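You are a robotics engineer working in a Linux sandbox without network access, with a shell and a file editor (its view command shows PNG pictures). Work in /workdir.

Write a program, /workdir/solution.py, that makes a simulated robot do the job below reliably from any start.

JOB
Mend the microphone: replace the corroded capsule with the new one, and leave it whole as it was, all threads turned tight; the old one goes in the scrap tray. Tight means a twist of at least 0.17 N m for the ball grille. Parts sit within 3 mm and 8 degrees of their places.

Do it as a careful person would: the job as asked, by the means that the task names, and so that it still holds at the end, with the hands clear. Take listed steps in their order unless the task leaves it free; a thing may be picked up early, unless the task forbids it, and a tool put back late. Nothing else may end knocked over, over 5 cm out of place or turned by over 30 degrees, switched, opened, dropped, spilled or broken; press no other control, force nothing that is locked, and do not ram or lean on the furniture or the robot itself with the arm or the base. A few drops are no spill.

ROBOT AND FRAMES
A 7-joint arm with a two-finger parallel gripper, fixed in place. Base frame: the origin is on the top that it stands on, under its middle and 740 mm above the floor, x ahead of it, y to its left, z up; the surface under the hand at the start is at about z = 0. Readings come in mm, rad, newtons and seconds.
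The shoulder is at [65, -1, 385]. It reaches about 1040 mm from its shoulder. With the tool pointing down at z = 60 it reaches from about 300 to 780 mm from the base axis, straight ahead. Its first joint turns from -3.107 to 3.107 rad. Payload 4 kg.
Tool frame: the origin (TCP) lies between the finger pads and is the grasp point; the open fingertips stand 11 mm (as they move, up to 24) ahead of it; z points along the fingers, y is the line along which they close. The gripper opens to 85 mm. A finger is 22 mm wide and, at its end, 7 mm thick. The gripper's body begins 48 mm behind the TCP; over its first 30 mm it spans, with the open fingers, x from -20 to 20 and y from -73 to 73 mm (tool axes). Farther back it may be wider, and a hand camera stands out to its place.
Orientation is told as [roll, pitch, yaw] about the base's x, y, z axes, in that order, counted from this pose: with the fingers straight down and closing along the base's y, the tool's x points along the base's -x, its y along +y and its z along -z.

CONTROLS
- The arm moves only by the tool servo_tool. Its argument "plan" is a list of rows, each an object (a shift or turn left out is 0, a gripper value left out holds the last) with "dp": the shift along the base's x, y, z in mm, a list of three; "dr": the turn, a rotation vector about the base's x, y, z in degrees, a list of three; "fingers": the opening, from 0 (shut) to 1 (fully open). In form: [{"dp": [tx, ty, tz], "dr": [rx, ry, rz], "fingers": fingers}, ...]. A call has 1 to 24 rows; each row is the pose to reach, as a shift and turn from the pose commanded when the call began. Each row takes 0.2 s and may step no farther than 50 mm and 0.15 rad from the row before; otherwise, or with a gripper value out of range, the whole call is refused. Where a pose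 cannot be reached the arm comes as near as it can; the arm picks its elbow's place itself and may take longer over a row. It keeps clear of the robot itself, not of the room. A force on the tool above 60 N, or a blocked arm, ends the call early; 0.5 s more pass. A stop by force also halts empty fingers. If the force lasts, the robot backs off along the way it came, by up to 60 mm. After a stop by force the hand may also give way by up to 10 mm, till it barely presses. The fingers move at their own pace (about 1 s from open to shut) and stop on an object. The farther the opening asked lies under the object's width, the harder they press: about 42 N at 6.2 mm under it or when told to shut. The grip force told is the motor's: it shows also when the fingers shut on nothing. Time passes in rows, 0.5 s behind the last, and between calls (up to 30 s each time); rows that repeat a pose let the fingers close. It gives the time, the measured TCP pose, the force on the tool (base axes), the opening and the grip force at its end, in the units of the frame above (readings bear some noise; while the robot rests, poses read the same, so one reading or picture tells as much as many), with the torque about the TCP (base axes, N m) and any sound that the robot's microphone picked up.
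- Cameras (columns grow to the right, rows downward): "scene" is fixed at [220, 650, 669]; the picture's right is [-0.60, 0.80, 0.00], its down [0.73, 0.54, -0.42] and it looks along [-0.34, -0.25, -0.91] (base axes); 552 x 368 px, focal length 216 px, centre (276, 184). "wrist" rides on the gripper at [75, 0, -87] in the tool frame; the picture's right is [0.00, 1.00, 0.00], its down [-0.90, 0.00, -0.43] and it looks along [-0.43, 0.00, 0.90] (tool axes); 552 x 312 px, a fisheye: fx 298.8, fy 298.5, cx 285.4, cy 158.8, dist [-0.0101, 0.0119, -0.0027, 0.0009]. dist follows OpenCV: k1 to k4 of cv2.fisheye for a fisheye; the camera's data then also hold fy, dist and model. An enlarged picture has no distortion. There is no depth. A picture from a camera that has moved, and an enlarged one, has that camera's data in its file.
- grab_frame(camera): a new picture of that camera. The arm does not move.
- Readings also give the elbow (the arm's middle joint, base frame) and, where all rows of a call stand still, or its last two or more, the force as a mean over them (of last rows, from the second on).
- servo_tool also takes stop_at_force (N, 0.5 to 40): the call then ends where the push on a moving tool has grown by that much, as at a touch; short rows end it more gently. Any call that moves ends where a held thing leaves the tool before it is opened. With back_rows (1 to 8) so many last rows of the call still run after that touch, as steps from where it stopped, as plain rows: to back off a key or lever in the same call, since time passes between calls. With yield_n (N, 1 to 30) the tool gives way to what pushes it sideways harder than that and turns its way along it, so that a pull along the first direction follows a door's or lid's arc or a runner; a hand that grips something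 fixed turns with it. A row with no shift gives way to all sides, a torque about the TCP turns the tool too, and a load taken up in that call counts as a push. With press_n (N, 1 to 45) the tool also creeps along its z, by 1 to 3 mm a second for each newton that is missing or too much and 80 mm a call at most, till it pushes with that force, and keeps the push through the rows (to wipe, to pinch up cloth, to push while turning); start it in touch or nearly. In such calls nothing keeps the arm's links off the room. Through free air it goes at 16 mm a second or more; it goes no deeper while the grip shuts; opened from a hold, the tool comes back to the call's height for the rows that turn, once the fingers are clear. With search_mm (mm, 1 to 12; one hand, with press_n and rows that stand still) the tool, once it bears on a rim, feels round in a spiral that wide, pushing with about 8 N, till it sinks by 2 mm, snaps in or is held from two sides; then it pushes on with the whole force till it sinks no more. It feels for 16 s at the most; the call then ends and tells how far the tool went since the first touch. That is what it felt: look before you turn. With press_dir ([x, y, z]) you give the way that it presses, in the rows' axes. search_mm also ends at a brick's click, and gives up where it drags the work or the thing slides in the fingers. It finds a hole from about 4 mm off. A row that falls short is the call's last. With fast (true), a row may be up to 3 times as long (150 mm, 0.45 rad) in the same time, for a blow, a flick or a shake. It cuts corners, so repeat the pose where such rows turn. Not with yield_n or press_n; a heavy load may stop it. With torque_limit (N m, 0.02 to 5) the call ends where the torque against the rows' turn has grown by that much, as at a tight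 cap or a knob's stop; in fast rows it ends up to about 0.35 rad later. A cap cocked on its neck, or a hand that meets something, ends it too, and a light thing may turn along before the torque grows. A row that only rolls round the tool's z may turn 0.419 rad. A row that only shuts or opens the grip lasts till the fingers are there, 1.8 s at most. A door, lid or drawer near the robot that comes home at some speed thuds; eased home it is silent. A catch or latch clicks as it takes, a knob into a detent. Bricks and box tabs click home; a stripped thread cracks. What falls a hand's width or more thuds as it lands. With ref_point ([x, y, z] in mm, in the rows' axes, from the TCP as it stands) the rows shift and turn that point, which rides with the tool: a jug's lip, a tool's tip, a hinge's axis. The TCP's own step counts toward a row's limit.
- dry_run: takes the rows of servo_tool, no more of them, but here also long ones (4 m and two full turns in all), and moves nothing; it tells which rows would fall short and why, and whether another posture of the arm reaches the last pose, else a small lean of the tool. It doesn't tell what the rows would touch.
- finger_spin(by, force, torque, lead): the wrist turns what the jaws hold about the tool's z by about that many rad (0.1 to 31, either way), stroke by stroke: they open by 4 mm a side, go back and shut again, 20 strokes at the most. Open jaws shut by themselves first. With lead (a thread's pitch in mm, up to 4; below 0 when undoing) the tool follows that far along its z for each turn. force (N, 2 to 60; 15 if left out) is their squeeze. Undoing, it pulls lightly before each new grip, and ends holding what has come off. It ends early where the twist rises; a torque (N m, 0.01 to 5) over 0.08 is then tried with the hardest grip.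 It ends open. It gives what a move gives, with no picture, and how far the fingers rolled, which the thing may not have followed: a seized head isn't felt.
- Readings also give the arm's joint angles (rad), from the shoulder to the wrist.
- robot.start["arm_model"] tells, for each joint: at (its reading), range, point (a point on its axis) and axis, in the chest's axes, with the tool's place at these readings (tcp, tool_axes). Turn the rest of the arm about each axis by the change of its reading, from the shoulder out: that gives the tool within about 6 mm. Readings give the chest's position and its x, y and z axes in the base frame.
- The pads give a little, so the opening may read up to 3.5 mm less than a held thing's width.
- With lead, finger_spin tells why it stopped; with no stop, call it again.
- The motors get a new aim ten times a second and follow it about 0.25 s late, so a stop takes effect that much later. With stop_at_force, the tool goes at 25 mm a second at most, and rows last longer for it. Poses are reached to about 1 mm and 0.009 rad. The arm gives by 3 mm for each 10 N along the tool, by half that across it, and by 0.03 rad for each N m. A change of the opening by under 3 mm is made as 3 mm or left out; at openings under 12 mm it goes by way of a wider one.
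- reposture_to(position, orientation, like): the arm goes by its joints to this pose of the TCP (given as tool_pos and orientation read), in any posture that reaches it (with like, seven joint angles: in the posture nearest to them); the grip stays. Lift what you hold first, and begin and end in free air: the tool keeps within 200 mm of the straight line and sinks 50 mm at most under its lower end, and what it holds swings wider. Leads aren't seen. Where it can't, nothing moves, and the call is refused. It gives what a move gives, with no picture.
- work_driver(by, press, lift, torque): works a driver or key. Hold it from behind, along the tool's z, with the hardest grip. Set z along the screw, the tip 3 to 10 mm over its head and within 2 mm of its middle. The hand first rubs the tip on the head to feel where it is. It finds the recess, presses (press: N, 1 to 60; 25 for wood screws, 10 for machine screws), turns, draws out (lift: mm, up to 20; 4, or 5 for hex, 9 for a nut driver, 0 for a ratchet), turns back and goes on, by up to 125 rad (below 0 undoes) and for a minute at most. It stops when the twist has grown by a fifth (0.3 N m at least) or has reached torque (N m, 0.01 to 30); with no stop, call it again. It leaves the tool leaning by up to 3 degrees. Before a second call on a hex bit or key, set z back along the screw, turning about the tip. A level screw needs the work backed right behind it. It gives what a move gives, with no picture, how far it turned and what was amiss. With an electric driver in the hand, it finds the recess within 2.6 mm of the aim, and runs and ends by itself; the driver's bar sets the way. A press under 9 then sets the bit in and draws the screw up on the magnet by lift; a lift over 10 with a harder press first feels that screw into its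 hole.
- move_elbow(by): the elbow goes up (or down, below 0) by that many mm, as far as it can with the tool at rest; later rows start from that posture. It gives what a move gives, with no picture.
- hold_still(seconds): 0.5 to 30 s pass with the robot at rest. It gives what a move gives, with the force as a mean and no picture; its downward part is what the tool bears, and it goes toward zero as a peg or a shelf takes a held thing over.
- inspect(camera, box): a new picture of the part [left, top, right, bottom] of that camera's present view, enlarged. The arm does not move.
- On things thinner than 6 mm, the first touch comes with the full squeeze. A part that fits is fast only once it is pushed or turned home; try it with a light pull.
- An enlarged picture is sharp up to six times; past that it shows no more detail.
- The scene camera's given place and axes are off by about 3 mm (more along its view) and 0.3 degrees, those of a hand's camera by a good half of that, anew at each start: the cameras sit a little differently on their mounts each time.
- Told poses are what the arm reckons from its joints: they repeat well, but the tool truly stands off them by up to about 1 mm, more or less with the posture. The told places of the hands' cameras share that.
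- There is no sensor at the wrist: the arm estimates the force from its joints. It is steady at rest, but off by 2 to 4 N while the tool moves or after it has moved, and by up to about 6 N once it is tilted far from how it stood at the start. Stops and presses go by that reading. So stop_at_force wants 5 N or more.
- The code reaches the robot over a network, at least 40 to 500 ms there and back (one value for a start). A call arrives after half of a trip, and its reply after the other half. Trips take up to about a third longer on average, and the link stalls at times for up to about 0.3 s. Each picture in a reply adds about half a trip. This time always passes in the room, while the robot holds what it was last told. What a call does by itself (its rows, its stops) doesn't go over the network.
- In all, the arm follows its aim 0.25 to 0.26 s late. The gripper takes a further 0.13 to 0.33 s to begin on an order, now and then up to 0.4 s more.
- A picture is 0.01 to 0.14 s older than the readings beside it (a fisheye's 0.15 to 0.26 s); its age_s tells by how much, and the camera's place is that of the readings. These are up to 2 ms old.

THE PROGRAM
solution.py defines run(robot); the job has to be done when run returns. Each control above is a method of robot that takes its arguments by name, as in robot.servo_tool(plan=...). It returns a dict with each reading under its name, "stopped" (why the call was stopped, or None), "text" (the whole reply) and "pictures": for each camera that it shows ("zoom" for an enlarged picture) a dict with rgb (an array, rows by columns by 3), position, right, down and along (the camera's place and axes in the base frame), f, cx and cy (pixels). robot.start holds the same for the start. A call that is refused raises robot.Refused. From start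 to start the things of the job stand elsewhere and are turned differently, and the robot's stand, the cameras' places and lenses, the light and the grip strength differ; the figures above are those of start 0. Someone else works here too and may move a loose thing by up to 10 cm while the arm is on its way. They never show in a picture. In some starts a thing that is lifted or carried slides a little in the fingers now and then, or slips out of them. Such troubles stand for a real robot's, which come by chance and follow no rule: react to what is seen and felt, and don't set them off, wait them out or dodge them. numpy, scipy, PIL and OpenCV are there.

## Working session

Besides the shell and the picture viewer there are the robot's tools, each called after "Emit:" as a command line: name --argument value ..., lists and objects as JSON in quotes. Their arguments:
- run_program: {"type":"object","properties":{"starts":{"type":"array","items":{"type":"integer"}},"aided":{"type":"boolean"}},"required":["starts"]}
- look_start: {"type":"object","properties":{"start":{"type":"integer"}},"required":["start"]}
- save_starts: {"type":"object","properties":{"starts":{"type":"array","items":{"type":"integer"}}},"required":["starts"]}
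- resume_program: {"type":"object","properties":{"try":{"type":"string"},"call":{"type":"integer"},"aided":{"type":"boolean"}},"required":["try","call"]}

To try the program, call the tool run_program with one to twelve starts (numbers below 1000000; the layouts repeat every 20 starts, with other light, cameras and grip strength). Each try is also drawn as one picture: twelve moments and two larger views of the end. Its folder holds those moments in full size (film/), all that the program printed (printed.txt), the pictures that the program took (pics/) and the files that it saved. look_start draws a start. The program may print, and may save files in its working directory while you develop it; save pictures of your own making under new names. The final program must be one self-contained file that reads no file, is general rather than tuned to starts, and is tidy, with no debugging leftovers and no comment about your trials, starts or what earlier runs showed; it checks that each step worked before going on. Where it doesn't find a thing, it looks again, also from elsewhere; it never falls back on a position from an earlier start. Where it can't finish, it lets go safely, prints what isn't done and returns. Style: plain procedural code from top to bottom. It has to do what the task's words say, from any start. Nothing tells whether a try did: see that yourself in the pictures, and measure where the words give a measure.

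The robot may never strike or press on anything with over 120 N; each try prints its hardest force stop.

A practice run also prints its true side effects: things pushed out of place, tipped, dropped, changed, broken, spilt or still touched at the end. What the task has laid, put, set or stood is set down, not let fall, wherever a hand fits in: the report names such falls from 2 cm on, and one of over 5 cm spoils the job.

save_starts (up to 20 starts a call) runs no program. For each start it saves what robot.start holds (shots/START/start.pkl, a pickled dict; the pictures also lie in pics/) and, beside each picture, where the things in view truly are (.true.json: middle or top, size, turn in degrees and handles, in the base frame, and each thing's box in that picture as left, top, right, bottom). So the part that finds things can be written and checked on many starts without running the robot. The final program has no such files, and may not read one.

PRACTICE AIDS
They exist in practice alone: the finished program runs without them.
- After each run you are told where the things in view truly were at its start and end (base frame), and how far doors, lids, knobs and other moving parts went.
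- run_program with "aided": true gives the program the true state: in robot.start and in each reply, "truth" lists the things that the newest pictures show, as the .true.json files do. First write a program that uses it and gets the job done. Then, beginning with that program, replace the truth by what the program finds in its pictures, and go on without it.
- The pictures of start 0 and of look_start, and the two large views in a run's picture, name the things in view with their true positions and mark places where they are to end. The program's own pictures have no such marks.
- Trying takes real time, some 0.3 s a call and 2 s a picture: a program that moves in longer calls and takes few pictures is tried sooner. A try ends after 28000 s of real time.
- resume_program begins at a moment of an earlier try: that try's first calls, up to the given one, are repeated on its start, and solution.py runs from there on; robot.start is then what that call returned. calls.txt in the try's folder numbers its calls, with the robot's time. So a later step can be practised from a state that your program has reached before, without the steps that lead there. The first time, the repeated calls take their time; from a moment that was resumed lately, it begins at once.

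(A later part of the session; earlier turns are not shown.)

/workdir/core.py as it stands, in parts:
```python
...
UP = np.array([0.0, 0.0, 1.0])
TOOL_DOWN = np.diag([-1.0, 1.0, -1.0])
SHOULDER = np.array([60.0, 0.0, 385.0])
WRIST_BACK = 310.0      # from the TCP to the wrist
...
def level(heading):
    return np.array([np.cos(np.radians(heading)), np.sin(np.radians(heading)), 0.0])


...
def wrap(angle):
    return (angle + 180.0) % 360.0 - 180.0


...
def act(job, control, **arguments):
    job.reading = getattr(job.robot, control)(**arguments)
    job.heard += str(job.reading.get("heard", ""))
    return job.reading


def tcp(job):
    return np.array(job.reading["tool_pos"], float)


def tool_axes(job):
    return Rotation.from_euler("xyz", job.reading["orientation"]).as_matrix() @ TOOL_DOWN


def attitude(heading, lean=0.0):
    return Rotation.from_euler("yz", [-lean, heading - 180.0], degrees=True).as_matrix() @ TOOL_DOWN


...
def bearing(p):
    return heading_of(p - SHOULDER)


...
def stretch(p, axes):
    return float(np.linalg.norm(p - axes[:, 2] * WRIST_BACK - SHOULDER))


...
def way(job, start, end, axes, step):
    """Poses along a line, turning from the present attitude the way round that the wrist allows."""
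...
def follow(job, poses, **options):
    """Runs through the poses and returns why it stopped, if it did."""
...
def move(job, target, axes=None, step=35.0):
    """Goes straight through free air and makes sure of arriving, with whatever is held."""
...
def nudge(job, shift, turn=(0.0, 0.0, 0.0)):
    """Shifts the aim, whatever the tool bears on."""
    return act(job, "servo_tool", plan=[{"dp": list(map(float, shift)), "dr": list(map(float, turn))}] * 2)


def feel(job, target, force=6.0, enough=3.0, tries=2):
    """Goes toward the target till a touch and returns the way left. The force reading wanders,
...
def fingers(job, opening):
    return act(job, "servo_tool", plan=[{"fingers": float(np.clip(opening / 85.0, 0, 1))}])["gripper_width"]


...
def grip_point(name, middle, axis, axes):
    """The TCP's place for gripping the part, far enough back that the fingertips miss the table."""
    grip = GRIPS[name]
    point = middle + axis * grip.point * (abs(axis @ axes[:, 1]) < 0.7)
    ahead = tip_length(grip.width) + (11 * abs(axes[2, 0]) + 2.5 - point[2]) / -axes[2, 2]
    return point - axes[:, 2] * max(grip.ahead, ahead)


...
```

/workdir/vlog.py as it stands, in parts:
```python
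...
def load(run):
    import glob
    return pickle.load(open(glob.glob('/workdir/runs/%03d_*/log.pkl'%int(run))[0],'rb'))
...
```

```bash
cd /workdir; cat runs/017_start1/printed.txt | cut -c1-220 | head -150
```

```text
#0 t0 find_microphone [] q [-0.14  0.6  -0.78  1.27  0.41  1.43  2.53]
   see#2 grille  [580.72   0.45 145.89] tilt 0.0 sh 1.00 col 0.95 | true ([580.0, 0.0, 145.0], 0)
   see#4 grille  [580.27  -0.07 144.63] tilt 0.0 sh 0.90 col 0.96 | true ([580.0, 0.0, 145.0], 0)
   see#6 grille  [582.17  -0.22 144.97] tilt 0.0 sh 0.92 col 0.95 | true ([580.0, 0.0, 145.0], 0)
   see#8 grille  [581.77  -1.06 144.94] tilt 0.0 sh 0.84 col 0.97 | true ([580.0, 0.0, 145.0], 0)
   see#10 grille  [580.25  -0.77 144.34] tilt 0.0 sh 0.88 col 0.97 | true ([580.0, 0.0, 145.0], 0)
   see#12 grille  [579.58  -0.54 147.94] tilt 0.0 sh 0.88 col 0.98 | true ([580.0, 0.0, 145.0], 0)
   see#14 grille  [581.61  -2.02 147.3 ] tilt 0.0 sh 0.79 col 0.96 | true ([580.0, 0.0, 145.0], 0)
   see#16 grille  [582.91  -0.22 148.28] tilt 0.0 sh 0.93 col 0.91 | true ([580.0, 0.0, 145.0], 0)
   see#18 grille  [580.9    0.83 146.71] tilt 0.0 sh 0.89 col 0.95 | true ([580.0, 0.0, 145.0], 0)
   calib [581.18  -0.53   0.  ] [-0.99 -1.43  3.  ] [-0.27 -0.13  0.1 ]
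   tray [488.87 171.56   0.  ]
   cand new capsule [([701.0, 199.0, 12.0], -60, 90, 0.82), ([581.0, -36.0, 18.0], 0, 0, 0.71)]
#18 t28 remove_grille [] q [-0.43  0.9  -0.71  1.34  0.61  1.12  2.  ]
   see#22 grille  [581.39  -0.65 145.  ] tilt 0.0 sh 0.93 col 0.94 | true ([580.0, 0.0, 145.0], 0)
   #29 t120 finger_spin  |  -12.933 [580.8, -0.7, 150.7] [0.0, -0.8, 0.1] 64.0
   #30 t156 finger_spin it has come off its thread and is still held |  -6.283 [580.5, -1.2, 157.7] [0.9, -0.9, 0.6] 51.5
   held#32 grille d(tool) [ 0.43  0.89 -0.1 ] tilt 0.3 true 0 w 51.5
#32 t159 set_down [] q [-0.5   0.92 -0.92  1.51  0.78  1.1   2.9 ]
   spot [ 576. -126.    0.] -14 0
   held#39 grille d(tool) [-1.38 -0.09 -0.81] tilt 0.4 true 0 w 51.1
#43 t177 remove_filter [] q [-0.24  0.94  0.01  1.55 -0.02  0.65  0.03]
   see#47 filter  [581.66  -0.85 143.  ] tilt 0.0 sh 1.00 col 0.97 | true ([580.0, 0.0, 143.0], 0)
   held#54 filter d(tool) [-1.76 -0.1  -0.1 ] tilt 0.0 true 1 w 32.4
#54 t191 set_down [] q [-0.03  0.73 -0.04  1.53  0.03  0.88 -0.02]
   spot [636. 114.   0.] 11 0
   #57 t195 servo_tool stopped in row 1: the held thing left the tool; the commanded pose is now the measured one | thud  [636.3, 114.3, 176.7] [2.8, -0.6, -0.8] 32.0
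   LOST filter {'name': 'pop filter', 'centre': [551.0, 100.0, 12.0], 'size': [33.0, 33.0, 24.0], 'yaw': -168.0, 'tilt': 180, 'foot_top_z': [0.0, 24.0]} 32.0
Setback: slipped.
#58 t195 regroup [] q [ 0.15  0.88 -0.07  1.25  0.06  1.02 -0.04]
#61 t200 remove_filter [] q [ 0.16  0.73 -0.08  1.03  0.05  1.38 -0.03]
#61 t200 scrap_old_capsule [] q [ 0.16  0.73 -0.08  1.03  0.05  1.38 -0.03]
   see#65 old capsule  [581.37  -0.68 130.5 ] tilt 0.0 sh 0.97 col 0.78 | true ([580.0, 0.0, 131.0], 0)
   #74 t218 servo_tool  | pop  [582.9, -0.1, 161.8] [3.1, -0.3, -0.5] 24.2
   held#77 old capsule d(tool) [-3.15 -0.13  0.29] tilt 0.4 true 6 w 24.2
   SLID
   TURNED -6.0
#77 t221 put_in_tray [] q [-0.02  0.75 -0.03  1.55  0.02  0.84 -0.01]
   held#82 old capsule d(tool) [ 0.92 -0.19 -0.6 ] tilt 6.4 true 6 w 24.2
   in tray True [488.27 169.99   0.  ]
#87 t234 fit_new_capsule [] q [ 0.3   0.62 -0.12  1.75  0.1   0.78 -0.09]
#87 t234 pick_up ['new capsule'] q [ 0.3   0.62 -0.12  1.75  0.1   0.78 -0.09]
   grip new capsule turn None bearing 17
   grip new capsule any (-60, 0) bearing 17
   see#91 new capsule  [699.96 196.86  11.27] tilt 93.0 sh 0.84 col 0.94 | true ([698.0, 198.0, 12.0], 90)
   held#98 new capsule d(tool) [-2.31  0.35  0.  ] tilt 90.0 true 90 w 23.8
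   SLID
#99 t252 set_down [] q [ 0.38  1.24  0.25  0.87 -0.27  1.05 -1.29]
   spot [651. 144.   0.] -76 0
   #103 t257 servo_tool stopped in row 5: the held thing left the tool; the commanded pose is now the measured one |   [662.5, 145.4, 67.5] [2.1, 0.1, 3.2] 0.0
   LOST new capsule {'name': 'new capsule', 'centre': [652.0, 122.0, 12.0], 'size': [24.0, 24.0, 37.0], 'yaw': -178.0, 'tilt': 90, 'foot_top_z': [-5.0, 29.0]} 0.0
Setback: slipped.
#104 t257 regroup [] q [ 0.36  1.1   0.27  1.18 -0.32  0.89 -1.36]
#107 t263 fit_new_capsule [] q [ 0.36  0.81  0.33  0.89 -0.24  1.46 -1.44]
#107 t263 pick_up ['new capsule'] q [ 0.36  0.81  0.33  0.89 -0.24  1.46 -1.44]
#107 t263 survey [] q [ 0.36  0.81  0.33  0.89 -0.24  1.46 -1.44]
   tray [488.96 168.78   0.  ]
   cand new capsule [([651.0, 119.0, 12.0], -90, 90, 0.84), ([556.0, 94.0, 18.0], -180, 180, 0.65)]
   grip new capsule turn None bearing 11
   grip new capsule any (90, 0) bearing 11
   see#119 new capsule  [653.66 122.46  12.26] tilt 93.9 sh 0.87 col 0.89 | true ([652.0, 122.0, 12.0], 90)
   held#126 new capsule d(tool) [ 1.53 -0.85 -0.  ] tilt 90.0 true 90 w 23.8
#127 t299 set_down [] q [ 0.07  1.12 -0.27  1.22  0.33  0.84  1.2 ]
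   spot [681. 114.   0.] -35 0
   held#132 new capsule d(tool) [ 0.8   0.88 -0.2 ] tilt 90.1 true 90 w 23.8
#136 t313 pick_up ['new capsule'] q [ 0.28  1.12  0.22  1.1  -0.24  0.94 -0.64]
   grip new capsule turn (325, -45) bearing 10
   see#140 new capsule  [681.33 111.26  11.66] tilt 92.9 sh 0.82 col 0.93 | true ([680.0, 111.0, 12.0], 90)
   held#144 new capsule d(tool) [-0.21  0.57 -0.21] tilt 90.0 true 90 w 24.2
#145 t326 set_down [] q [ 1.03  1.32  0.85  1.67 -0.27  0.13 -1.17]
   spot [666. 129.   0.] -78 45
   #147 t331 servo_tool stopped in row 17: the held thing left the tool; the commanded pose is now the measured on |   [677.1, 80.9, 103.9] [2.7, 0.3, 2.7] 0.0
   LOST new capsule {'name': 'new capsule', 'centre': [644.0, 124.0, 12.0], 'size': [24.0, 24.0, 37.0], 'yaw': 43.0, 'tilt': 90, 'foot_top_z': [0.0, 25.0]} 0.0
Setback: slipped.
#148 t331 regroup [] q [-0.25  1.33 -0.14  0.79 -0.57  1.41 -0.96]
#151 t337 fit_new_capsule [] q [ 0.19  0.83  0.17  0.84 -0.13  1.48 -1.43]
#151 t337 pick_up ['new capsule'] q [ 0.19  0.83  0.17  0.84 -0.13  1.48 -1.43]
#151 t337 survey [] q [ 0.19  0.83  0.17  0.84 -0.13  1.48 -1.43]
   tray [488.79 168.95   0.  ]
   cand new capsule [([646.0, 124.0, 12.0], 120, 90, 0.8), ([556.0, 94.0, 18.0], -180, 180, 0.64)]
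   grip new capsule turn None bearing 12
   grip new capsule any (300, 0) bearing 12
   see#164 new capsule  [645.43 123.24  12.29] tilt 93.9 sh 0.83 col 0.90 | true ([644.0, 124.0, 12.0], 90)
   grip new capsule turn None bearing 12
   grip new capsule any (313, 0) bearing 12
   see#167 new capsule  [645.62 123.27  12.25] tilt 93.9 sh 0.81 col 0.90 | true ([644.0, 124.0, 12.0], 90)
   held#171 new capsule d(tool) [-0.66  0.63  0.  ] tilt 90.0 true 90 w 23.8
#172 t378 set_down [] q [ 0.23  1.08  0.04  1.26 -0.05  0.8  -1.  ]
   spot [681. 114.   0.] -35 0
   held#177 new capsule d(tool) [-1.14  0.49  0.11] tilt 90.1 true 90 w 23.8
#181 t389 pick_up ['new capsule'] q [ 0.17  1.12 -0.03  1.09  0.03  0.94 -0.81]
   grip new capsule turn (325, -45) bearing 10
   see#185 new capsule  [682.83 115.09  11.69] tilt 92.9 sh 0.81 col 0.94 | true ([682.0, 115.0, 12.0], 90)
   held#189 new capsule d(tool) [-0.01  0.25 -0.  ] tilt 90.0 true 90 w 24.2
#190 t402 set_down [] q [ 1.01  1.3   0.79  1.65  0.12  0.15 -1.53]
   spot [666. 129.   0.] -78 45
   held#195 new capsule d(tool) [0.33 0.28 0.65] tilt 0.4 true 1 w 23.8
#199 t415 pick_up ['new capsule'] q [-0.31  1.37 -0.45  0.87 -0.3   1.24 -1.07]
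   grip new capsule straight (12, 0) bearing 12
   see#203 new capsule  [667.61 128.71  18.45] tilt 1.0 sh 0.91 col 0.88 | true ([666.0, 129.0, 19.0], 0)
   held#210 new capsule d(tool) [-1.76 -0.08 -0.51] tilt 0.0 true 0 w 24.2
#211 t434 bring_over ['socket'] q [ 0.06  1.15 -0.34  1.14  0.4   0.92 -0.24]
   #212 t436 servo_tool stopped in row 7: the held thing left the tool; the commanded pose is now the measured one | thud  [667.2, 129.6, 214.2] [1.7, -1.7, 0.3] 0.0
   LOST new capsule {'name': 'new capsule', 'centre': [625.0, 137.0, 12.0], 'size': [24.0, 24.0, 37.0], 'yaw': -100.0, 'tilt': 90, 'foot_top_z': [-4.0, 29.0]} 0.0
Setback: slipped.
#213 t436 regroup [] q [ 0.04  0.94 -0.41  1.05  0.36  1.2  -0.2 ]
#216 t440 fit_new_capsule [] q [ 0.06  0.85 -0.41  0.84  0.31  1.49 -0.15]
#216 t440 pick_up ['new capsule'] q [ 0.06  0.85 -0.41  0.84  0.31  1.49 -0.15]
#216 t440 survey [] q [ 0.06  0.85 -0.41  0.84  0.31  1.49 -0.15]
   tray [488.77 168.76   0.  ]
   cand new capsule [([626.0, 139.0, 12.0], 180, 90, 0.79), ([556.0, 99.0, 18.0], -180, 180, 0.64)]
   grip new capsule turn None bearing 14
   grip new capsule any (360, 0) bearing 14
   see#228 new capsule  [626.34 137.29  12.58] tilt 93.9 sh 0.87 col 0.89 | true ([625.0, 137.0, 12.0], 90)
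   grip new capsule turn None bearing 14
   grip new capsule any (351, 0) bearing 14
   see#231 new capsule  [626.41 136.99  12.52] tilt 93.8 sh 0.85 col 0.89 | true ([625.0, 137.0, 12.0], 90)
   held#235 new capsule d(tool) [-0.28  0.47 -0.  ] tilt 90.0 true 90 w 23.0
#236 t480 set_down [] q [ 0.11  1.07 -0.25  1.34  0.33  0.76 -0.63]
   spot [651. 144.   0.] 104 0
   held#241 new capsule d(tool) [ 1.28 -0.97  0.6 ] tilt 89.9 true 90 w 23.0
#245 t494 pick_up ['new capsule'] q [-0.08  1.19 -0.69  1.19  0.77  1.01  1.12]
   grip new capsule turn (104, -45) bearing 14
   see#249 new capsule  [651.78 143.9   11.73] tilt 92.8 sh 0.81 col 0.96 | true ([650.0, 144.0, 12.0], 90)
   held#256 new capsule d(tool) [ 1.29 -0.86  1.31] tilt 90.0 true 90 w 23.8
#257 t510 set_down [] q [-0.46  1.59 -1.09  0.87  0.41  1.22  1.76]
   spot [651. 129.   0.] -78 45
   held#263 new capsule d(tool) [0.88 0.65 0.99] tilt 0.4 true 0 w 23.8
#267 t525 pick_up ['new capsule'] q [-0.32  1.35 -0.46  0.94 -0.29  1.21 -1.07]
   grip new capsule straight (12, 0) bearing 12
   see#271 new capsule  [652.26 128.6   18.4 ] tilt 1.0 sh 0.91 col 0.89 | true ([651.0, 129.0, 19.0], 0)
   held#276 new capsule d(tool) [-1.62  0.09 -0.5 ] tilt 0.0 true 0 w 23.8
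#277 t542 bring_over ['socket'] q [ 0.04  1.12 -0.36  1.21  0.42  0.89 -0.27]
   see#281 socket HELD [581.82  -0.72 123.  ] tilt 0.0 sh 0.98 col 0.78 | true None
   held#282 new capsule d(tool) [-0.61  0.04  1.2 ] tilt 0.3 true 0 w 23.8
   held#284 new capsule d(tool) [-0.95  0.22  0.6 ] tilt 0.4 true 0 w 23.8
   held#288 new capsule d(tool) [-1.71 -0.42  0.61] tilt 0.2 true 0 w 23.8
   sink over 2.1 [581.7  -0.5 151.7] [-0.4, -2.5, 0.3]
#289 t555 press_capsule [] q [-0.14  0.81 -0.22  1.55  0.22  0.81 -0.17]
   #299 t567 servo_tool  | snap  [581.8, 0.1, 173.8] [1.1, -0.2, 17.6] 0.0
   see#305 new capsule  [580.83  -0.69 129.44] tilt 1.0 sh 0.97 col 0.76 | true ([580.0, 0.0, 131.0], 0)
#305 t574 fit_filter [] q [-0.14  0.74 -0.23  1.53  0.2   0.9  -0.16]
#305 t574 pick_up ['filter'] q [-0.14  0.74 -0.23  1.53  0.2   0.9  -0.16]
#305 t574 survey [] q [-0.14  0.74 -0.23  1.53  0.2   0.9  -0.16]
   tray [488.83 168.55   0.  ]
   cand filter [([552.0, 99.0, 12.0], -180, 180, 0.96), ([857.0, -336.0, 16.0], 180, 90, 0.61), ([767.0, -336.0, 16.0], 180, 90, 0.61)]
   grip filter turn None bearing 11
   grip filter any (-34, 0) bearing 11
   see#319 filter  [552.59  99.56  11.76] tilt 179.5 sh 1.00 col 0.93 | true ([551.0, 100.0, 12.0], 180)
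   held#323 filter d(tool) [-1.74  0.77 -0.  ] tilt 180.0 true 180 w 30.8
```

```bash
cd /workdir; cat runs/017_start0/printed.txt | cut -c1-220 | sed -n 10,70p;  cat runs/017_start2/printed.txt | cut -c1-220 | sed -n 10,100p
```

```text
   see#18 grille  [ 99.32 568.27 145.12] tilt 0.0 sh 0.92 col 0.95 | true ([100.0, 570.0, 145.0], 0)
   calib [100.08 568.77   0.  ] [-0.64 -0.62  1.14] [-0.24 -0.11 -0.04]
   tray [189.37 816.89   0.  ]
   cand new capsule [([220.0, 394.0, 12.0], 120, 90, 0.79)]
#18 t26 remove_grille [] q [ 1.26  0.93 -0.39  1.12  0.33  1.16  2.22]
   see#22 grille  [100.02 568.58 145.  ] tilt 0.0 sh 0.95 col 0.98 | true ([100.0, 570.0, 145.0], 0)
   #26 t115 finger_spin  |  -12.758 [100.2, 569.2, 150.2] [-0.7, -0.7, 0.7] 64.0
   #27 t151 finger_spin it has come off its thread and is still held |  -6.283 [99.6, 569.1, 156.8] [-0.3, 0.0, -0.5] 51.1
   held#29 grille d(tool) [-0.44  0.56 -0.4 ] tilt 0.4 true 1 w 51.1
#29 t154 set_down [] q [ 1.06  1.01 -0.94  1.31  0.82  1.22  2.78]
   spot [-25. 534.   0.] 99 0
   held#35 grille d(tool) [-0.19 -0.74  0.1 ] tilt 0.1 true 1 w 51.1
#39 t169 remove_filter [] q [ 1.61  0.96 -0.19  1.51  0.24  0.69 -0.17]
   see#43 filter  [ 99.49 569.57 143.  ] tilt 0.0 sh 1.00 col 0.99 | true ([100.0, 570.0, 143.0], 0)
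   held#51 filter d(tool) [-0.14 -0.64  0.5 ] tilt 0.0 true 0 w 32.5
#51 t184 set_down [] q [ 1.4   0.84 -0.19  1.33  0.16  0.99 -0.11]
   spot [230. 564.   0.] 73 0
   held#57 filter d(tool) [ 0.24 -0.47  0.3 ] tilt 0.1 true 0 w 32.5
#61 t195 scrap_old_capsule [] q [ 1.21  1.05 -0.13  1.29  0.15  0.81 -0.09]
   see#65 old capsule  [100.   568.72 130.5 ] tilt 0.0 sh 0.87 col 0.91 | true ([100.0, 570.0, 131.0], 0)
   #72 t210 servo_tool  | pop  [100.1, 570.5, 159.7] [-0.3, 1.0, 0.7] 24.1
   held#78 old capsule d(tool) [ 0.53 -0.74  0.3 ] tilt 0.1 true 7 w 23.4
   TURNED -7.0
#78 t216 put_in_tray [] q [ 1.4   0.85 -0.18  1.34  0.16  0.96 -0.11]
   held#84 old capsule d(tool) [ 1.11 -0.28  0.34] tilt 22.8 true 23 w 23.4
   in tray True [190.93 820.81   0.  ]
#89 t230 fit_new_capsule [] q [ 1.35  0.99 -0.12  1.18  0.21  0.46 -0.14]
#89 t230 pick_up ['new capsule'] q [ 1.35  0.99 -0.12  1.18  0.21  0.46 -0.14]
   grip new capsule turn None bearing 68
   grip new capsule any (120, 0) bearing 68
   see#93 new capsule  [222.75 391.69  11.53] tilt 93.1 sh 0.83 col 0.96 | true ([223.0, 393.0, 12.0], 90)
   grip new capsule turn None bearing 67
   grip new capsule any (136, 0) bearing 67
   see#96 new capsule  [222.88 391.81  11.21] tilt 93.1 sh 0.80 col 0.96 | true ([223.0, 393.0, 12.0], 90)
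   held#103 new capsule d(tool) [-0.89  0.19  0.  ] tilt 90.0 true 90 w 23.4
#104 t251 set_down [] q [ 0.98  0.9  -0.3   1.92  0.62  0.41  0.62]
   spot [200. 459.   0.] -17 0
   held#109 new capsule d(tool) [-1.2  -0.1   0.31] tilt 90.1 true 90 w 23.4
#113 t265 pick_up ['new capsule'] q [ 1.43  0.89  0.27  1.75 -0.4   0.56 -1.21]
   grip new capsule turn (163, -45) bearing 73
   see#118 new capsule  [200.87 461.5   11.54] tilt 92.9 sh 0.80 col 0.89 | true ([201.0, 463.0, 12.0], 90)
   held#122 new capsule d(tool) [1.2  0.44 1.19] tilt 90.0 true 90 w 23.4
#123 t282 set_down [] q [ 0.31  1.48 -1.01  1.45  0.44  0.92  1.72]
   spot [200. 459.   0.] -17 45
   held#128 new capsule d(tool) [ 0.53 -1.22  1.04] tilt 0.1 true 1 w 23.4
#132 t296 pick_up ['new capsule'] q [ 0.65  1.14 -0.28  1.5  -0.54  0.98 -0.7 ]
   grip new capsule straight (73, 0) bearing 73
   see#136 new capsule  [199.51 458.62  17.88] tilt 1.0 sh 0.84 col 0.90 | true ([200.0, 460.0, 19.0], 0)
   held#143 new capsule d(tool) [ 1.75 -0.69 -0.5 ] tilt 0.0 true 1 w 23.4
#144 t314 bring_over ['socket'] q [ 1.19  0.9  -0.13  1.74  0.21  0.51 -0.18]
   see#147 socket HELD [ 99.63 569.74 123.  ] tilt 0.0 sh 0.93 col 0.80 | true None
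   held#148 new capsule d(tool) [ 2.19 -0.7  -0.5 ] tilt 0.3 true 0 w 23.4
   SLID
   held#150 new capsule d(tool) [-0.48 -0.23  0.4 ] tilt 0.1 true 1 w 23.4
   held#156 new capsule d(tool) [-0.44  0.09  0.1 ] tilt 0.1 true 0 w 23.4
   sink over 1.6 [ 99.7 567.4 151.9] [-1.3, -0.2, 0.5]
#157 t327 press_capsule [] q [ 1.38  0.89 -0.23  1.36  0.23  0.92 -0.15]
   #171 t343 servo_tool  | snap  [99.9, 569.7, 172.3] [0.0, -3.9, 28.8] 0.0
   see#177 new capsule  [100.11 569.73 132.54] tilt 1.3 sh 0.74 col 0.88 | true ([100.0, 570.0, 131.0], 0)
#177 t349 fit_filter [] q [ 1.37  0.84 -0.24  1.32  0.21  1.01 -0.15]
#177 t349 pick_up ['filter'] q [ 1.37  0.84 -0.24  1.32  0.21  1.01 -0.15]
   see#18 grille  [509.87 227.3  143.52] tilt 0.0 sh 0.96 col 0.92 | true ([509.0, 226.0, 145.0], 0)
   calib [509.82 227.08   0.  ] [-0.01 -0.34 -0.58] [-0.05 -0.1  -0.09]
   tray [659.75 243.49   0.  ]
   cand new capsule [([480.0, 112.0, 12.0], 120, 90, 0.81)]
#18 t29 remove_grille [] q [-0.09  0.97 -0.97  1.41  0.82  1.19  1.84]
   see#23 grille  [509.53 226.72 145.  ] tilt 0.0 sh 0.98 col 0.98 | true ([509.0, 226.0, 145.0], 0)
   #30 t125 finger_spin  |  -12.933 [509.2, 226.3, 149.9] [0.1, 0.2, 0.3] 74.1
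   #31 t164 finger_spin it has come off its thread and is still held |  -6.283 [508.8, 226.7, 156.8] [0.5, 0.0, 0.2] 50.0
   held#33 grille d(tool) [ 0.31 -0.3  -0.  ] tilt 0.5 true 0 w 50.0
#33 t166 set_down [] q [-0.08  0.93 -1.    1.58  0.84  1.11  2.83]
   spot [445. 342.   0.] 42 0
   held#40 grille d(tool) [ 0.18 -0.23 -0.6 ] tilt 0.4 true 1 w 50.0
#44 t184 remove_filter [] q [ 0.64  0.92 -0.13  1.6   0.18  0.63 -0.15]
   see#48 filter  [510.   227.68 143.  ] tilt 0.0 sh 1.00 col 0.98 | true ([509.0, 226.0, 143.0], 0)
   held#53 filter d(tool) [-0.81  0.32 -0.01] tilt 0.4 true 0 w 32.1
#53 t197 set_down [] q [ 0.39  0.7  -0.11  1.61  0.09  0.83 -0.07]
   spot [580. 132.   0.] 14 -1
   held#59 filter d(tool) [-1.3   0.51 -0.11] tilt 0.3 true 0 w 32.1
#63 t210 scrap_old_capsule [] q [ 0.23  0.95 -0.04  1.54  0.06  0.64 -0.05]
   see#67 old capsule  [510.12 226.89 130.5 ] tilt 0.0 sh 0.91 col 0.81 | true ([509.0, 226.0, 131.0], 0)
   #79 t231 servo_tool  | pop  [512.2, 227.9, 165.7] [-0.4, 0.4, -0.1] 23.9
   held#85 old capsule d(tool) [-1.51 -0.55 -0.09] tilt 0.1 true 0 w 23.9
#85 t237 put_in_tray [] q [ 0.39  0.73 -0.11  1.61  0.09  0.81 -0.07]
   held#90 old capsule d(tool) [-1.21 -0.49 -0.31] tilt 0.5 true 0 w 23.9
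   in tray True [661.25 244.59   0.  ]
#95 t251 fit_new_capsule [] q [ 0.36  1.01 -0.07  0.91  0.07  1.22 -0.04]
#95 t251 pick_up ['new capsule'] q [ 0.36  1.01 -0.07  0.91  0.07  1.22 -0.04]
   grip new capsule turn None bearing 15
   grip new capsule any (300, 0) bearing 15
   see#99 new capsule  None | true ([527.0, 30.0, 12.0], 90)
#99 t258 survey [] q [ 0.39  0.81  0.18  1.92 -0.31  0.44 -1.02]
   tray [662.07 243.04   0.  ]
   cand new capsule [([525.0, 32.0, 12.0], 120, 90, 0.85)]
   grip new capsule turn (300, -45) bearing 4
   see#114 new capsule  [526.86  30.31  11.16] tilt 92.5 sh 0.87 col 0.94 | true ([527.0, 30.0, 12.0], 90)
   grip new capsule turn (308, -45) bearing 4
   see#117 new capsule  [527.12  30.29  11.13] tilt 92.6 sh 0.86 col 0.94 | true ([527.0, 30.0, 12.0], 90)
   held#122 new capsule d(tool) [ 0.69 -0.19  0.69] tilt 90.0 true 90 w 23.7
#123 t307 set_down [] q [ 1.11  1.23  0.72  2.03  0.81  0.14 -2.5 ]
   spot [565. 372.   0.] 126 45
   held#129 new capsule d(tool) [0.7  0.3  0.46] tilt 0.2 true 0 w 23.7
#133 t324 pick_up ['new capsule'] q [ 0.91  1.36 -0.24  0.82  0.96  1.46  0.84]
   grip new capsule straight (36, 0) bearing 36
   see#137 new capsule  [564.83 372.37  17.41] tilt 0.9 sh 0.89 col 0.88 | true ([565.0, 372.0, 19.0], 0)
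   held#144 new capsule d(tool) [-1.45  0.2  -0.5 ] tilt 0.0 true 0 w 23.7
#145 t344 bring_over ['socket'] q [ 0.48  1.16 -0.36  1.09  0.41  0.95 -0.24]
   see#149 socket HELD [510.01 227.02 123.  ] tilt 0.0 sh 0.99 col 0.77 | true None
   held#150 new capsule d(tool) [-0.83 -0.62  0.3 ] tilt 0.3 true 0 w 23.7
   held#152 new capsule d(tool) [-0.94 -0.02 -0.5 ] tilt 0.1 true 0 w 23.7
   held#155 new capsule d(tool) [-0.62  0.5  -0.2 ] tilt 0.0 true 0 w 23.7
   sink over 1.3 [510.4 226.8 151.8] [-0.8, 0.1, 1.2]
#156 t357 press_capsule [] q [ 0.32  0.78 -0.23  1.62  0.24  0.77 -0.2 ]
   #166 t370 servo_tool  | snap  [509.6, 226.9, 172.7] [-2.3, -1.4, 25.4] 0.0
   see#172 new capsule  [510.   227.02 130.53] tilt 0.7 sh 0.94 col 0.81 | true ([509.0, 226.0, 131.0], 0)
#172 t377 fit_filter [] q [ 0.32  0.71 -0.25  1.59  0.21  0.87 -0.18]
#172 t377 pick_up ['filter'] q [ 0.32  0.71 -0.25  1.59  0.21  0.87 -0.18]
   grip filter straight (14, 0) bearing 14
   see#176 filter  [579.81 133.14  11.22] tilt 2.0 sh 1.00 col 0.96 | true ([579.0, 132.0, 12.0], 0)
   held#181 filter d(tool) [-0.87 -0.22 -0.  ] tilt 0.0 true 0 w 29.3
#182 t392 bring_over ['new capsule'] q [ 0.17  1.   -0.13  1.52  0.2   0.64 -0.15]
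   see#185 new capsule HELD [509.69 227.   130.5 ] tilt 0.0 sh 0.92 col 0.85 | true ([509.0, 226.0, 131.0], 0)
   held#186 filter d(tool) [-0.92  0.61  0.2 ] tilt 0.4 true 0 w 29.3
   held#188 filter d(tool) [-1.72  0.45 -0.2 ] tilt 0.5 true 0 w 29.3
   #193 t406 servo_tool stopped in row 3: the held thing left the tool; the commanded pose is now the measured one |   [510.6, 227.3, 172.6] [0.1, -0.1, 0.1] 31.2
   held#194 filter d(tool) [-1.51 -0.48 -2.41] tilt 0.4 true 1 w 31.2
   SLID
   sink over 18.0 [510.6 227.3 172.6] [0.1, -0.1, 0.1]
#195 t407 bring_over ['new capsule'] q [ 0.31  0.69 -0.25  1.59  0.21  0.88 -0.17]
   see#198 new capsule HELD [509.75 226.75 130.5 ] tilt 0.0 sh 0.95 col 0.84 | true ([509.0, 226.0, 131.0], 0)
   held#199 filter d(tool) [ 0.31  0.47 -0.2 ] tilt 0.4 true 1 w 32.1
   held#201 filter d(tool) [ 0.45 -0.   -0.29] tilt 0.5 true 1 w 32.1
   held#207 filter d(tool) [0.84 0.1  0.01] tilt 0.3 true 0 w 32.1
   sink over 0.0 [510.7 227.5 154.6] [0.3, 0.4, 2.0]
   see#212 filter  [512.75 228.75 145.67] tilt 2.6 sh 0.74 col 0.92 | true ([510.0, 226.0, 143.0], 0)
Setback: the filter does not sit right.
#212 t425 regroup [] q [ 0.31  0.69 -0.25  1.58  0.2   0.89 -0.16]
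#215 t430 fit_filter [] q [ 0.3   0.54 -0.27  1.41  0.15  1.22 -0.12]
   see#219 filter  [512.75 228.75 145.75] tilt 2.1 sh 0.74 col 0.92 | true ([510.0, 226.0, 143.0], 0)
Setback: the filter does not sit right.
#219 t434 regroup [] q [ 0.31  0.69 -0.24  1.59  0.19  0.89 -0.15]
#222 t439 fit_filter [] q [ 0.3   0.54 -0.26  1.4   0.14  1.22 -0.11]
   see#226 filter  [509.75 226.78 140.87] tilt 2.3 sh 0.97 col 0.99 | true ([510.0, 226.0, 143.0], 0)
#226 t444 fit_grille [] q [ 0.31  0.69 -0.25  1.58  0.2   0.9  -0.16]
#226 t444 pick_up ['grille'] q [ 0.31  0.69 -0.25  1.58  0.2   0.9  -0.16]
   grip grille straight (87, 0) bearing 42
   see#230 grille  [446.27 342.9   26.9 ] tilt 0.6 sh 0.95 col 0.97 | true ([446.0, 342.0, 27.0], 0)
   held#236 grille d(tool) [-0.83  0.57  0.  ] tilt 0.0 true 0 w 51.7
#237 t463 bring_over ['filter'] q [ 0.5   1.01 -0.37  1.58  0.53  0.66  0.37]
   see#240 filter HELD [510.71 227.51 143.  ] tilt 0.0 sh 1.00 col 0.95 | true ([510.0, 226.0, 143.0], 0)
   held#241 grille d(tool) [-0.52  0.17  0.1 ] tilt 0.3 true 0 w 51.7
   held#243 grille d(tool) [-0.71  0.31 -0.3 ] tilt 0.4 true 0 w 51.7
```

```bash
cd /workdir; python3 -c "
import pickle
s=pickle.load(open('shots/1/start.pkl','rb'))
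import pprint; pprint.pprint(s['arm_model'],width=200); print(s['joint angles'], s['tool_pos'], s['orientation'],s['elbow']); print([k for k in s])
"; sed -n 330,345p runs/017_start1/calls.txt
```

```text
{'at': [-0.13666, 0.59882, -0.7833, 1.27409, 0.41382, 1.42838, 2.52724],
 'axis': [[0.0, 0.0, 1.0], [0.1362, 0.9907, 0.0], [-0.5583, 0.0768, -0.826], [-0.4809, 0.7814, 0.3977], [-0.8097, -0.5698, 0.1404], [-0.5756, 0.8178, -0.0005], [-0.0015, -0.0004, 1.0]],
 'point': [[60.0, 0.0, -128.3], [59.3, -5.3, 0.0], [175.9, -27.8, 173.8], [290.3, -39.0, 350.1], [456.0, 84.8, 323.4], [541.6, 145.3, 308.5], [541.8, 145.5, 141.1]],
 'range': [[-3.05433, 3.05433], [-2.19911, 2.19911], [-3.05433, 3.05433], [0.03491, 2.53073], [-3.05433, 3.05433], [-2.04204, 2.04204], [-3.05433, 3.05433]],
 'slides': [False, False, False, False, False, False, False],
 'tcp': [542.0, 145.6, -1.0],
 'tool_axes': [[-1.0, 0.0011, -0.0015], [0.0011, 1.0, 0.0004], [0.0015, 0.0004, -1.0]]}
[-0.136, 0.599, -0.784, 1.274, 0.414, 1.428, 2.527] [542.1, 145.1, 383.9] [0.0, -0.002, -0.002] [290.0, -39.0, 735.0]
['stopped', 'text', 'clock', 'tool_pos', 'orientation', 'force', 'wrist_torque', 'gripper_width', 'grip_force', 'joint angles', 'elbow', 'chest position', 'chest axes', 'pictures', 'arm_model']
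330 626.0 s servo_tool
331 626.2 s inspect
332 627.4 s servo_tool
333 628.9 s servo_tool
334 630.3 s servo_tool
335 631.8 s servo_tool
336 633.0 s servo_tool
337 634.5 s servo_tool
338 637.0 s servo_tool
339 638.5 s servo_tool
340 639.6 s servo_tool
341 640.6 s servo_tool
342 641.7 s servo_tool
343 643.0 s servo_tool
344 645.2 s servo_tool
345 646.5 s servo_tool
```

View /workdir/runs/017_start1/film.png

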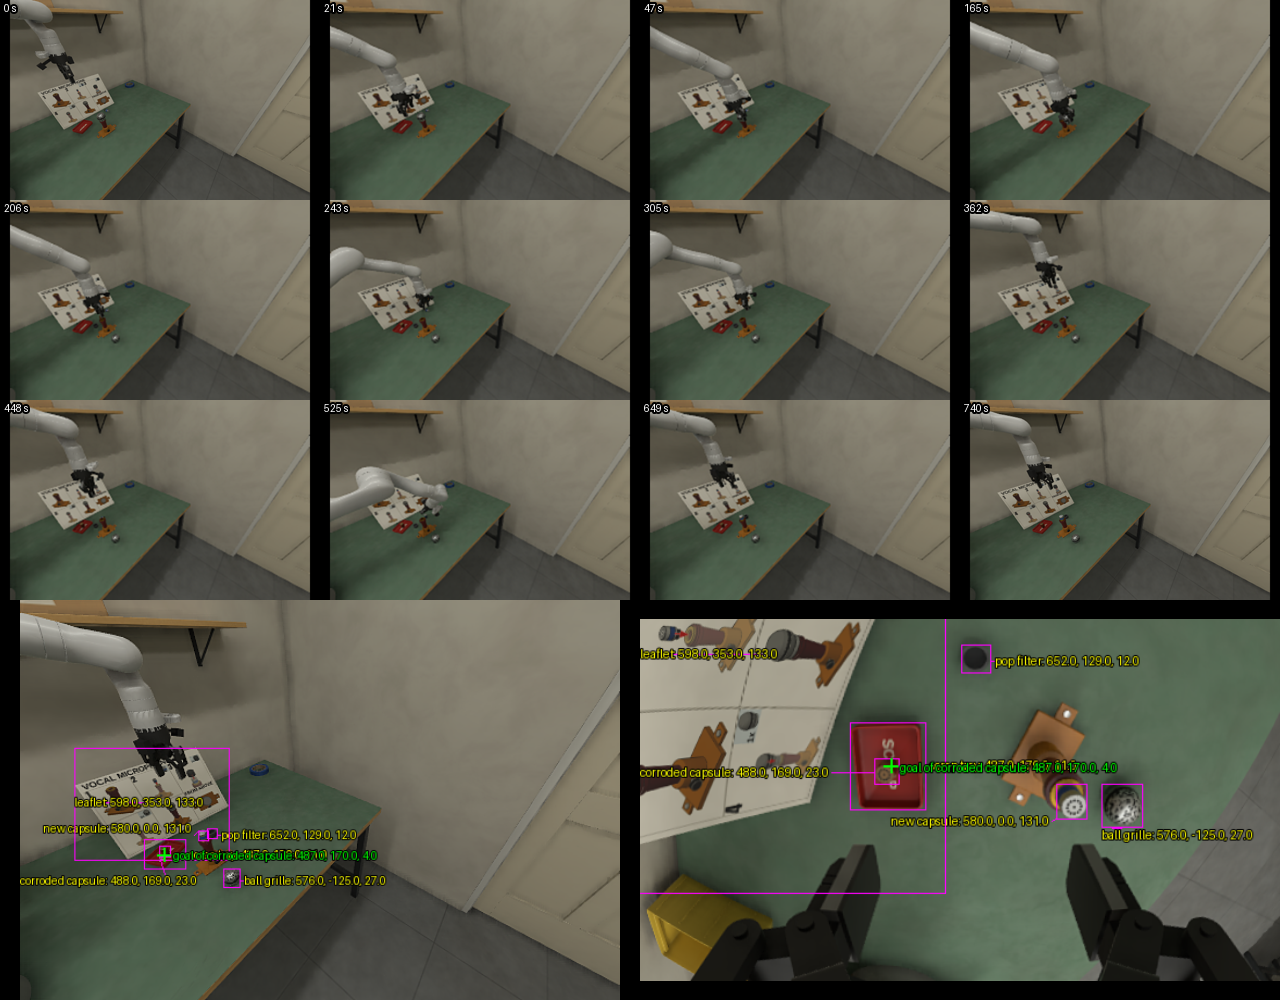

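```bash
cd /workdir; cat > m.py <<'E'

def run(robot):
    job = SimpleNamespace(robot=robot, reading=robot.start, heard="", held=None)
    print(job.reading['text'][:700])
    axes=attitude(27,-45); tgt=grip_point('filter',np.array([652,129,12.]),-UP,axes)-axes[:,2]*55
    print(tgt,tcp(job),stretch(tgt,axes))
    origin, a0 = tcp(job), tool_axes(job)
    poses=way(job,origin,tgt,axes,25)
    plan = [{"dp": (p - origin).tolist(),"dr": Rotation.from_matrix(a @ a0.T).as_rotvec(degrees=True).tolist()} for p, a in poses]
    print(robot.dry_run(plan=plan)['text'])
    print(follow(job,poses)); print(job.reading['text'][:900]); print(Rotation.from_matrix(tool_axes(job) @ axes.T).as_rotvec())
E
cat core.py m.py > solution.py
```

```text
(no output)
```

Emit:
resume_program --try "017_start1" --call 338

```text
start 1: the program ran to its end; ended at 639 s after 2 calls; force stops 0; side effects: none; picture: runs/018_start1/film.png
truly, at the start (base frame, mm): new capsule middle [698.0, 198.0, 12.0], turned 115.0 degrees; ball grille middle [580.0, 0.0, 145.0], turned 0.0 degrees; scrap tray top [487.0, 170.0, 4.0], turned -155.0 degrees; leaflet middle [598.0, 353.0, 133.0], turned -1.0 degrees; scrap tray middle [487.0, 170.0, 11.0], turned -155.0 degrees
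truly, at the end (base frame, mm): pop filter middle [652.0, 129.0, 12.0], turned -122.0 degrees; new capsule middle [580.0, 0.0, 131.0], turned -147.0 degrees; ball grille middle [576.0, -125.0, 27.0], turned 174.0 degrees; corroded capsule middle [488.0, 169.0, 23.0], turned 19.0 degrees; scrap tray top [487.0, 170.0, 4.0], turned -155.0 degrees; scrap tray middle [487.0, 170.0, 11.0], turned -155.0 degrees; leaflet middle [598.0, 353.0, 133.0], turned -1.0 degrees
clock: 637.0
tool_pos: [601.4, 103.9, 130.9]
orientation: [0.004, 0.786, -2.665]
force: [0.9, -0.9, 1.2]
wrist_torque: [-0.2, -0.06, 0.24]
gripper_width: 50.3
grip_force: 0.0
joint angles: [-0.136, 0.866, -0.197, 2.189, 0.374, -0.635, 0.152]
elbow: [376.1, -49.2, 657.9]
joints allow a turn about the tool's z of: [5.585, -4.887]
chest position: [-0.1, -0.2, 384.8]
chest axes: [[1.0, 0.0, 0.0], [0.0, 1.0, 0.0], [0.0, 0.0, 1.0]]
[602.62416487 103.84175541  65.41579527] [601.4 103.9 130.9] 361.55392062942246
every row is in reach
None
clock: 638.7
tool_pos: [605.5, 106.5, 71.6]
orientation: [0.037, 0.775, -2.637]
force: [1.9, 1.9, 11.1]
wrist_torque: [-0.89, 0.11, 0.38]
gripper_width: 50.7
grip_force: 1.9
joint angles: [-0.079, 1.026, -0.145, 2.143, 0.326, -0.749, 0.215]
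elbow: [418.1, -34.0, 604.1]
joints allow a turn about the tool's z of: [5.585, -4.887]
chest position: [-0.2, -0.2, 384.8]
chest axes: [[1.0, 0.0, 0.0002], [0.0, 1.0, 0.0], [-0.0002, 0.0, 1.0]]
[-0.02810321 -0.00314462  0.00732484]
```

```bash
cd /workdir; cat > kin.py <<'E'

UPPER_ARM, FOREARM = 420.8, 314.3
def forward(q):
    turn = Rotation.from_euler("ZY", q[:2])
    p = SHOULDER + turn.apply(UP * UPPER_ARM)
    turn = turn * Rotation.from_euler("ZY", [-q[2], q[3]])
    p = p + turn.apply(UP * FOREARM)
    turn = turn * Rotation.from_euler("ZYZ", [-q[4], q[5], np.pi - q[6]])
    return p + turn.apply(UP * WRIST_BACK), turn.as_matrix()
def posture(p, axes):
    wrist = p - axes[:, 2] * WRIST_BACK - SHOULDER
    cosine = (wrist @ wrist - UPPER_ARM ** 2 - FOREARM ** 2) / (2 * UPPER_ARM * FOREARM)
    elbow = np.arccos(np.clip(cosine, -1, 1))
    swing = np.arctan2(wrist[1], wrist[0])
    pitch = np.arctan2(np.hypot(wrist[0], wrist[1]), wrist[2]) - np.arctan2(FOREARM * np.sin(elbow), UPPER_ARM + FOREARM * np.cos(elbow))
    a, b, c = (Rotation.from_euler("ZY", [swing, pitch + elbow]).inv() * Rotation.from_matrix(axes)).as_euler("ZYZ", degrees=True)
    wrists = np.radians(wrap(np.array([[-a, b, 180 - c], [180 - a, -b, -c]])))
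    return np.array([swing, pitch, 0, elbow, *min(wrists, key=lambda w: max(abs(w[0]), abs(w[2])))])
E
cat > m.py <<'E'

np.set_printoptions(precision=2,suppress=True,linewidth=200)
def rep(job,p,axes):
    q=posture(p,axes); print('want',q)
    t=job.reading['clock']; q0=np.array(job.reading['joint angles'])
    r=act(job,'reposture_to',position=p.tolist(),orientation=Rotation.from_matrix(axes@TOOL_DOWN).as_euler('xyz').tolist(),like=q.tolist())
    q1=np.array(r['joint angles'])
    print('got ',q1,'dt %.1f'%(r['clock']-t),'maxdq %.2f'%abs(q1-q0).max(),tcp(job)-p,r['stopped'],'fk err',forward(q1)[0]-tcp(job),Rotation.from_matrix(forward(q1)[1]@tool_axes(job).T).as_rotvec())
    print(np.array([forward(q0+(q1-q0)*t)[0] for t in np.linspace(0,1,6)]).round().tolist())
    return r
def run(robot):
    job = SimpleNamespace(robot=robot, reading=robot.start, heard="", held=None)
    mic=np.array([100,570,0.]); b=bearing(mic)
    print(rep(job,mic+UP*300,attitude(b+60,20))['text'])
    rep(job,mic+UP*300,attitude(b+60,-70))
    rep(job,mic+UP*300,attitude(b-60,-70))
    rep(job,mic+UP*300,attitude(b+140,0))
    rep(job,mic+UP*300,attitude(b-140,0))
    rep(job,mic+UP*300+level(0)*100,attitude(b-140,0))
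    rep(job,mic+UP*300+level(0)*110,attitude(b-140,0))
E
cat core.py kin.py m.py > solution.py
```

```text
(no output)
```

Emit:
run_program --starts '[0]' --aided true

```text
start 0: the program crashed; ended at 12 s after 3 calls; force stops 0; side effects: none; picture: runs/019_start0/film.png
truly, at the start (base frame, mm): new capsule middle [223.0, 393.0, 12.0], turned -44.0 degrees; ball grille middle [100.0, 570.0, 145.0], turned -90.0 degrees; scrap tray top [191.0, 823.0, 4.0], turned -87.0 degrees
truly, at the end (base frame, mm): ball grille middle [100.0, 570.0, 145.0], turned -90.0 degrees; scrap tray top [191.0, 823.0, 4.0], turned -87.0 degrees; scrap tray middle [191.0, 823.0, 11.0], turned -87.0 degrees; leaflet middle [427.0, 701.0, 133.0], turned -94.0 degrees
want [1.65 0.88 0.   0.9  0.27 1.59 0.88]
got  [ 1.64  0.87 -0.02  0.9   0.29  1.59  0.87] dt 3.0 maxdq 0.78 [-0.2 -0.4  0. ] None fk err [ 2.23 -0.26  0.01] [-0. -0. -0.]
[[103.0, 449.0, 396.0], [106.0, 476.0, 382.0], [107.0, 502.0, 365.0], [107.0, 527.0, 345.0], [105.0, 549.0, 323.0], [102.0, 569.0, 300.0]]
clock: 3.0
tool_pos: [99.8, 569.6, 300.0]
orientation: [-0.003, -0.347, -0.588]
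force: [0.7, 0.8, -1.3]
wrist_torque: [-0.13, -0.04, 0.02]
gripper_width: 85.0
grip_force: 0.0
joint angles: [1.635, 0.874, -0.021, 0.901, 0.286, 1.59, 0.874]
elbow: [44.1, 323.0, 654.9]
chest position: [-0.1, -0.1, 384.8]
chest axes: [[1.0, 0.0, 0.0], [0.0, 1.0, 0.0], [0.0, 0.0, 1.0]]
want [ 0.97  0.85  0.    1.69  1.78 -1.29 -0.64]
got  [ 0.95  0.85 -0.02  1.69  1.79 -1.28 -0.63] dt 9.2 maxdq 2.87 [-0.2 -0.1 -0.4] None fk err [0.38 0.32 0.05] [-0.  0.  0.]
[[102.0, 569.0, 300.0], [245.0, 683.0, 282.0], [314.0, 764.0, 294.0], [289.0, 787.0, 291.0], [199.0, 722.0, 276.0], [100.0, 570.0, 300.0]]
want [ 2.04  0.85  0.    1.69 -1.78 -1.29  0.64]
Traceback (most recent call last):
  File "solution.py", line 1393, in run
    rep(job,mic+UP*300,attitude(b-60,-70))
    ~~~^^^^^^^^^^^^^^^^^^^^^^^^^^^^^^^^^^^
  File "solution.py", line 1383, in rep
    r=act(job,'reposture_to',position=p.tolist(),orientation=Rotation.from_matrix(axes@TOOL_DOWN).as_euler('xyz').tolist(),like=q.tolist())
  File "solution.py", line 401, in act
    job.reading = getattr(job.robot, control)(**arguments)
                  ~~~~~~~~~~~~~~~~~~~~~~~~~~~^^^^^^^^^^^^^
Refused: it found no way there; nothing moved
```

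```bash
cd /workdir; wc -l p?.py core.py; cat > m.py <<'E'

np.set_printoptions(precision=2,suppress=True,linewidth=200)
def rd(job,s):
    r=job.reading; print(s,r['tool_pos'],r['force'],'w',r['gripper_width'],'gf',r['grip_force'],r['stopped'],r.get('heard'))
def tr(job,p,n='pop filter'):
    axes=tool_axes(job); lens=job.lens
    r=job.robot.inspect(camera='wrist',box=[200,90,370,260])
    print('    ',[(t['name'],t['centre'],t['tilt'],t['size']) for t in r['truth'] if t['name'] in('pop filter','corroded capsule')])
def run(robot):
    job = SimpleNamespace(robot=robot, reading=robot.start, heard="", held=None,lens=None)
    mic=np.array([100,569.2,0]); 
    for o in (27,22,0):
        fingers(job,54)
        move(job,mic+UP*190); feel(job,mic+UP*157)
        fingers(job,o); rd(job,'closed %d'%o); act(job,'hold_still',seconds=1); rd(job,'  '); tr(job,0)
        for k in range(5):
            nudge(job,UP*6); rd(job,'  up')
        tr(job,0)
        act(job,'hold_still',seconds=3); rd(job,'  ')
        for k in range(5):
            nudge(job,-UP*6); rd(job,'  down')
        tr(job,0)
        fingers(job,54); tr(job,0)
E
cat core.py m.py > solution.py
```

```text
   201 p1.py
   194 p2.py
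   388 p3.py
   576 p4.py
    26 p8.py
    50 p9.py
  1359 core.py
  2794 total
```

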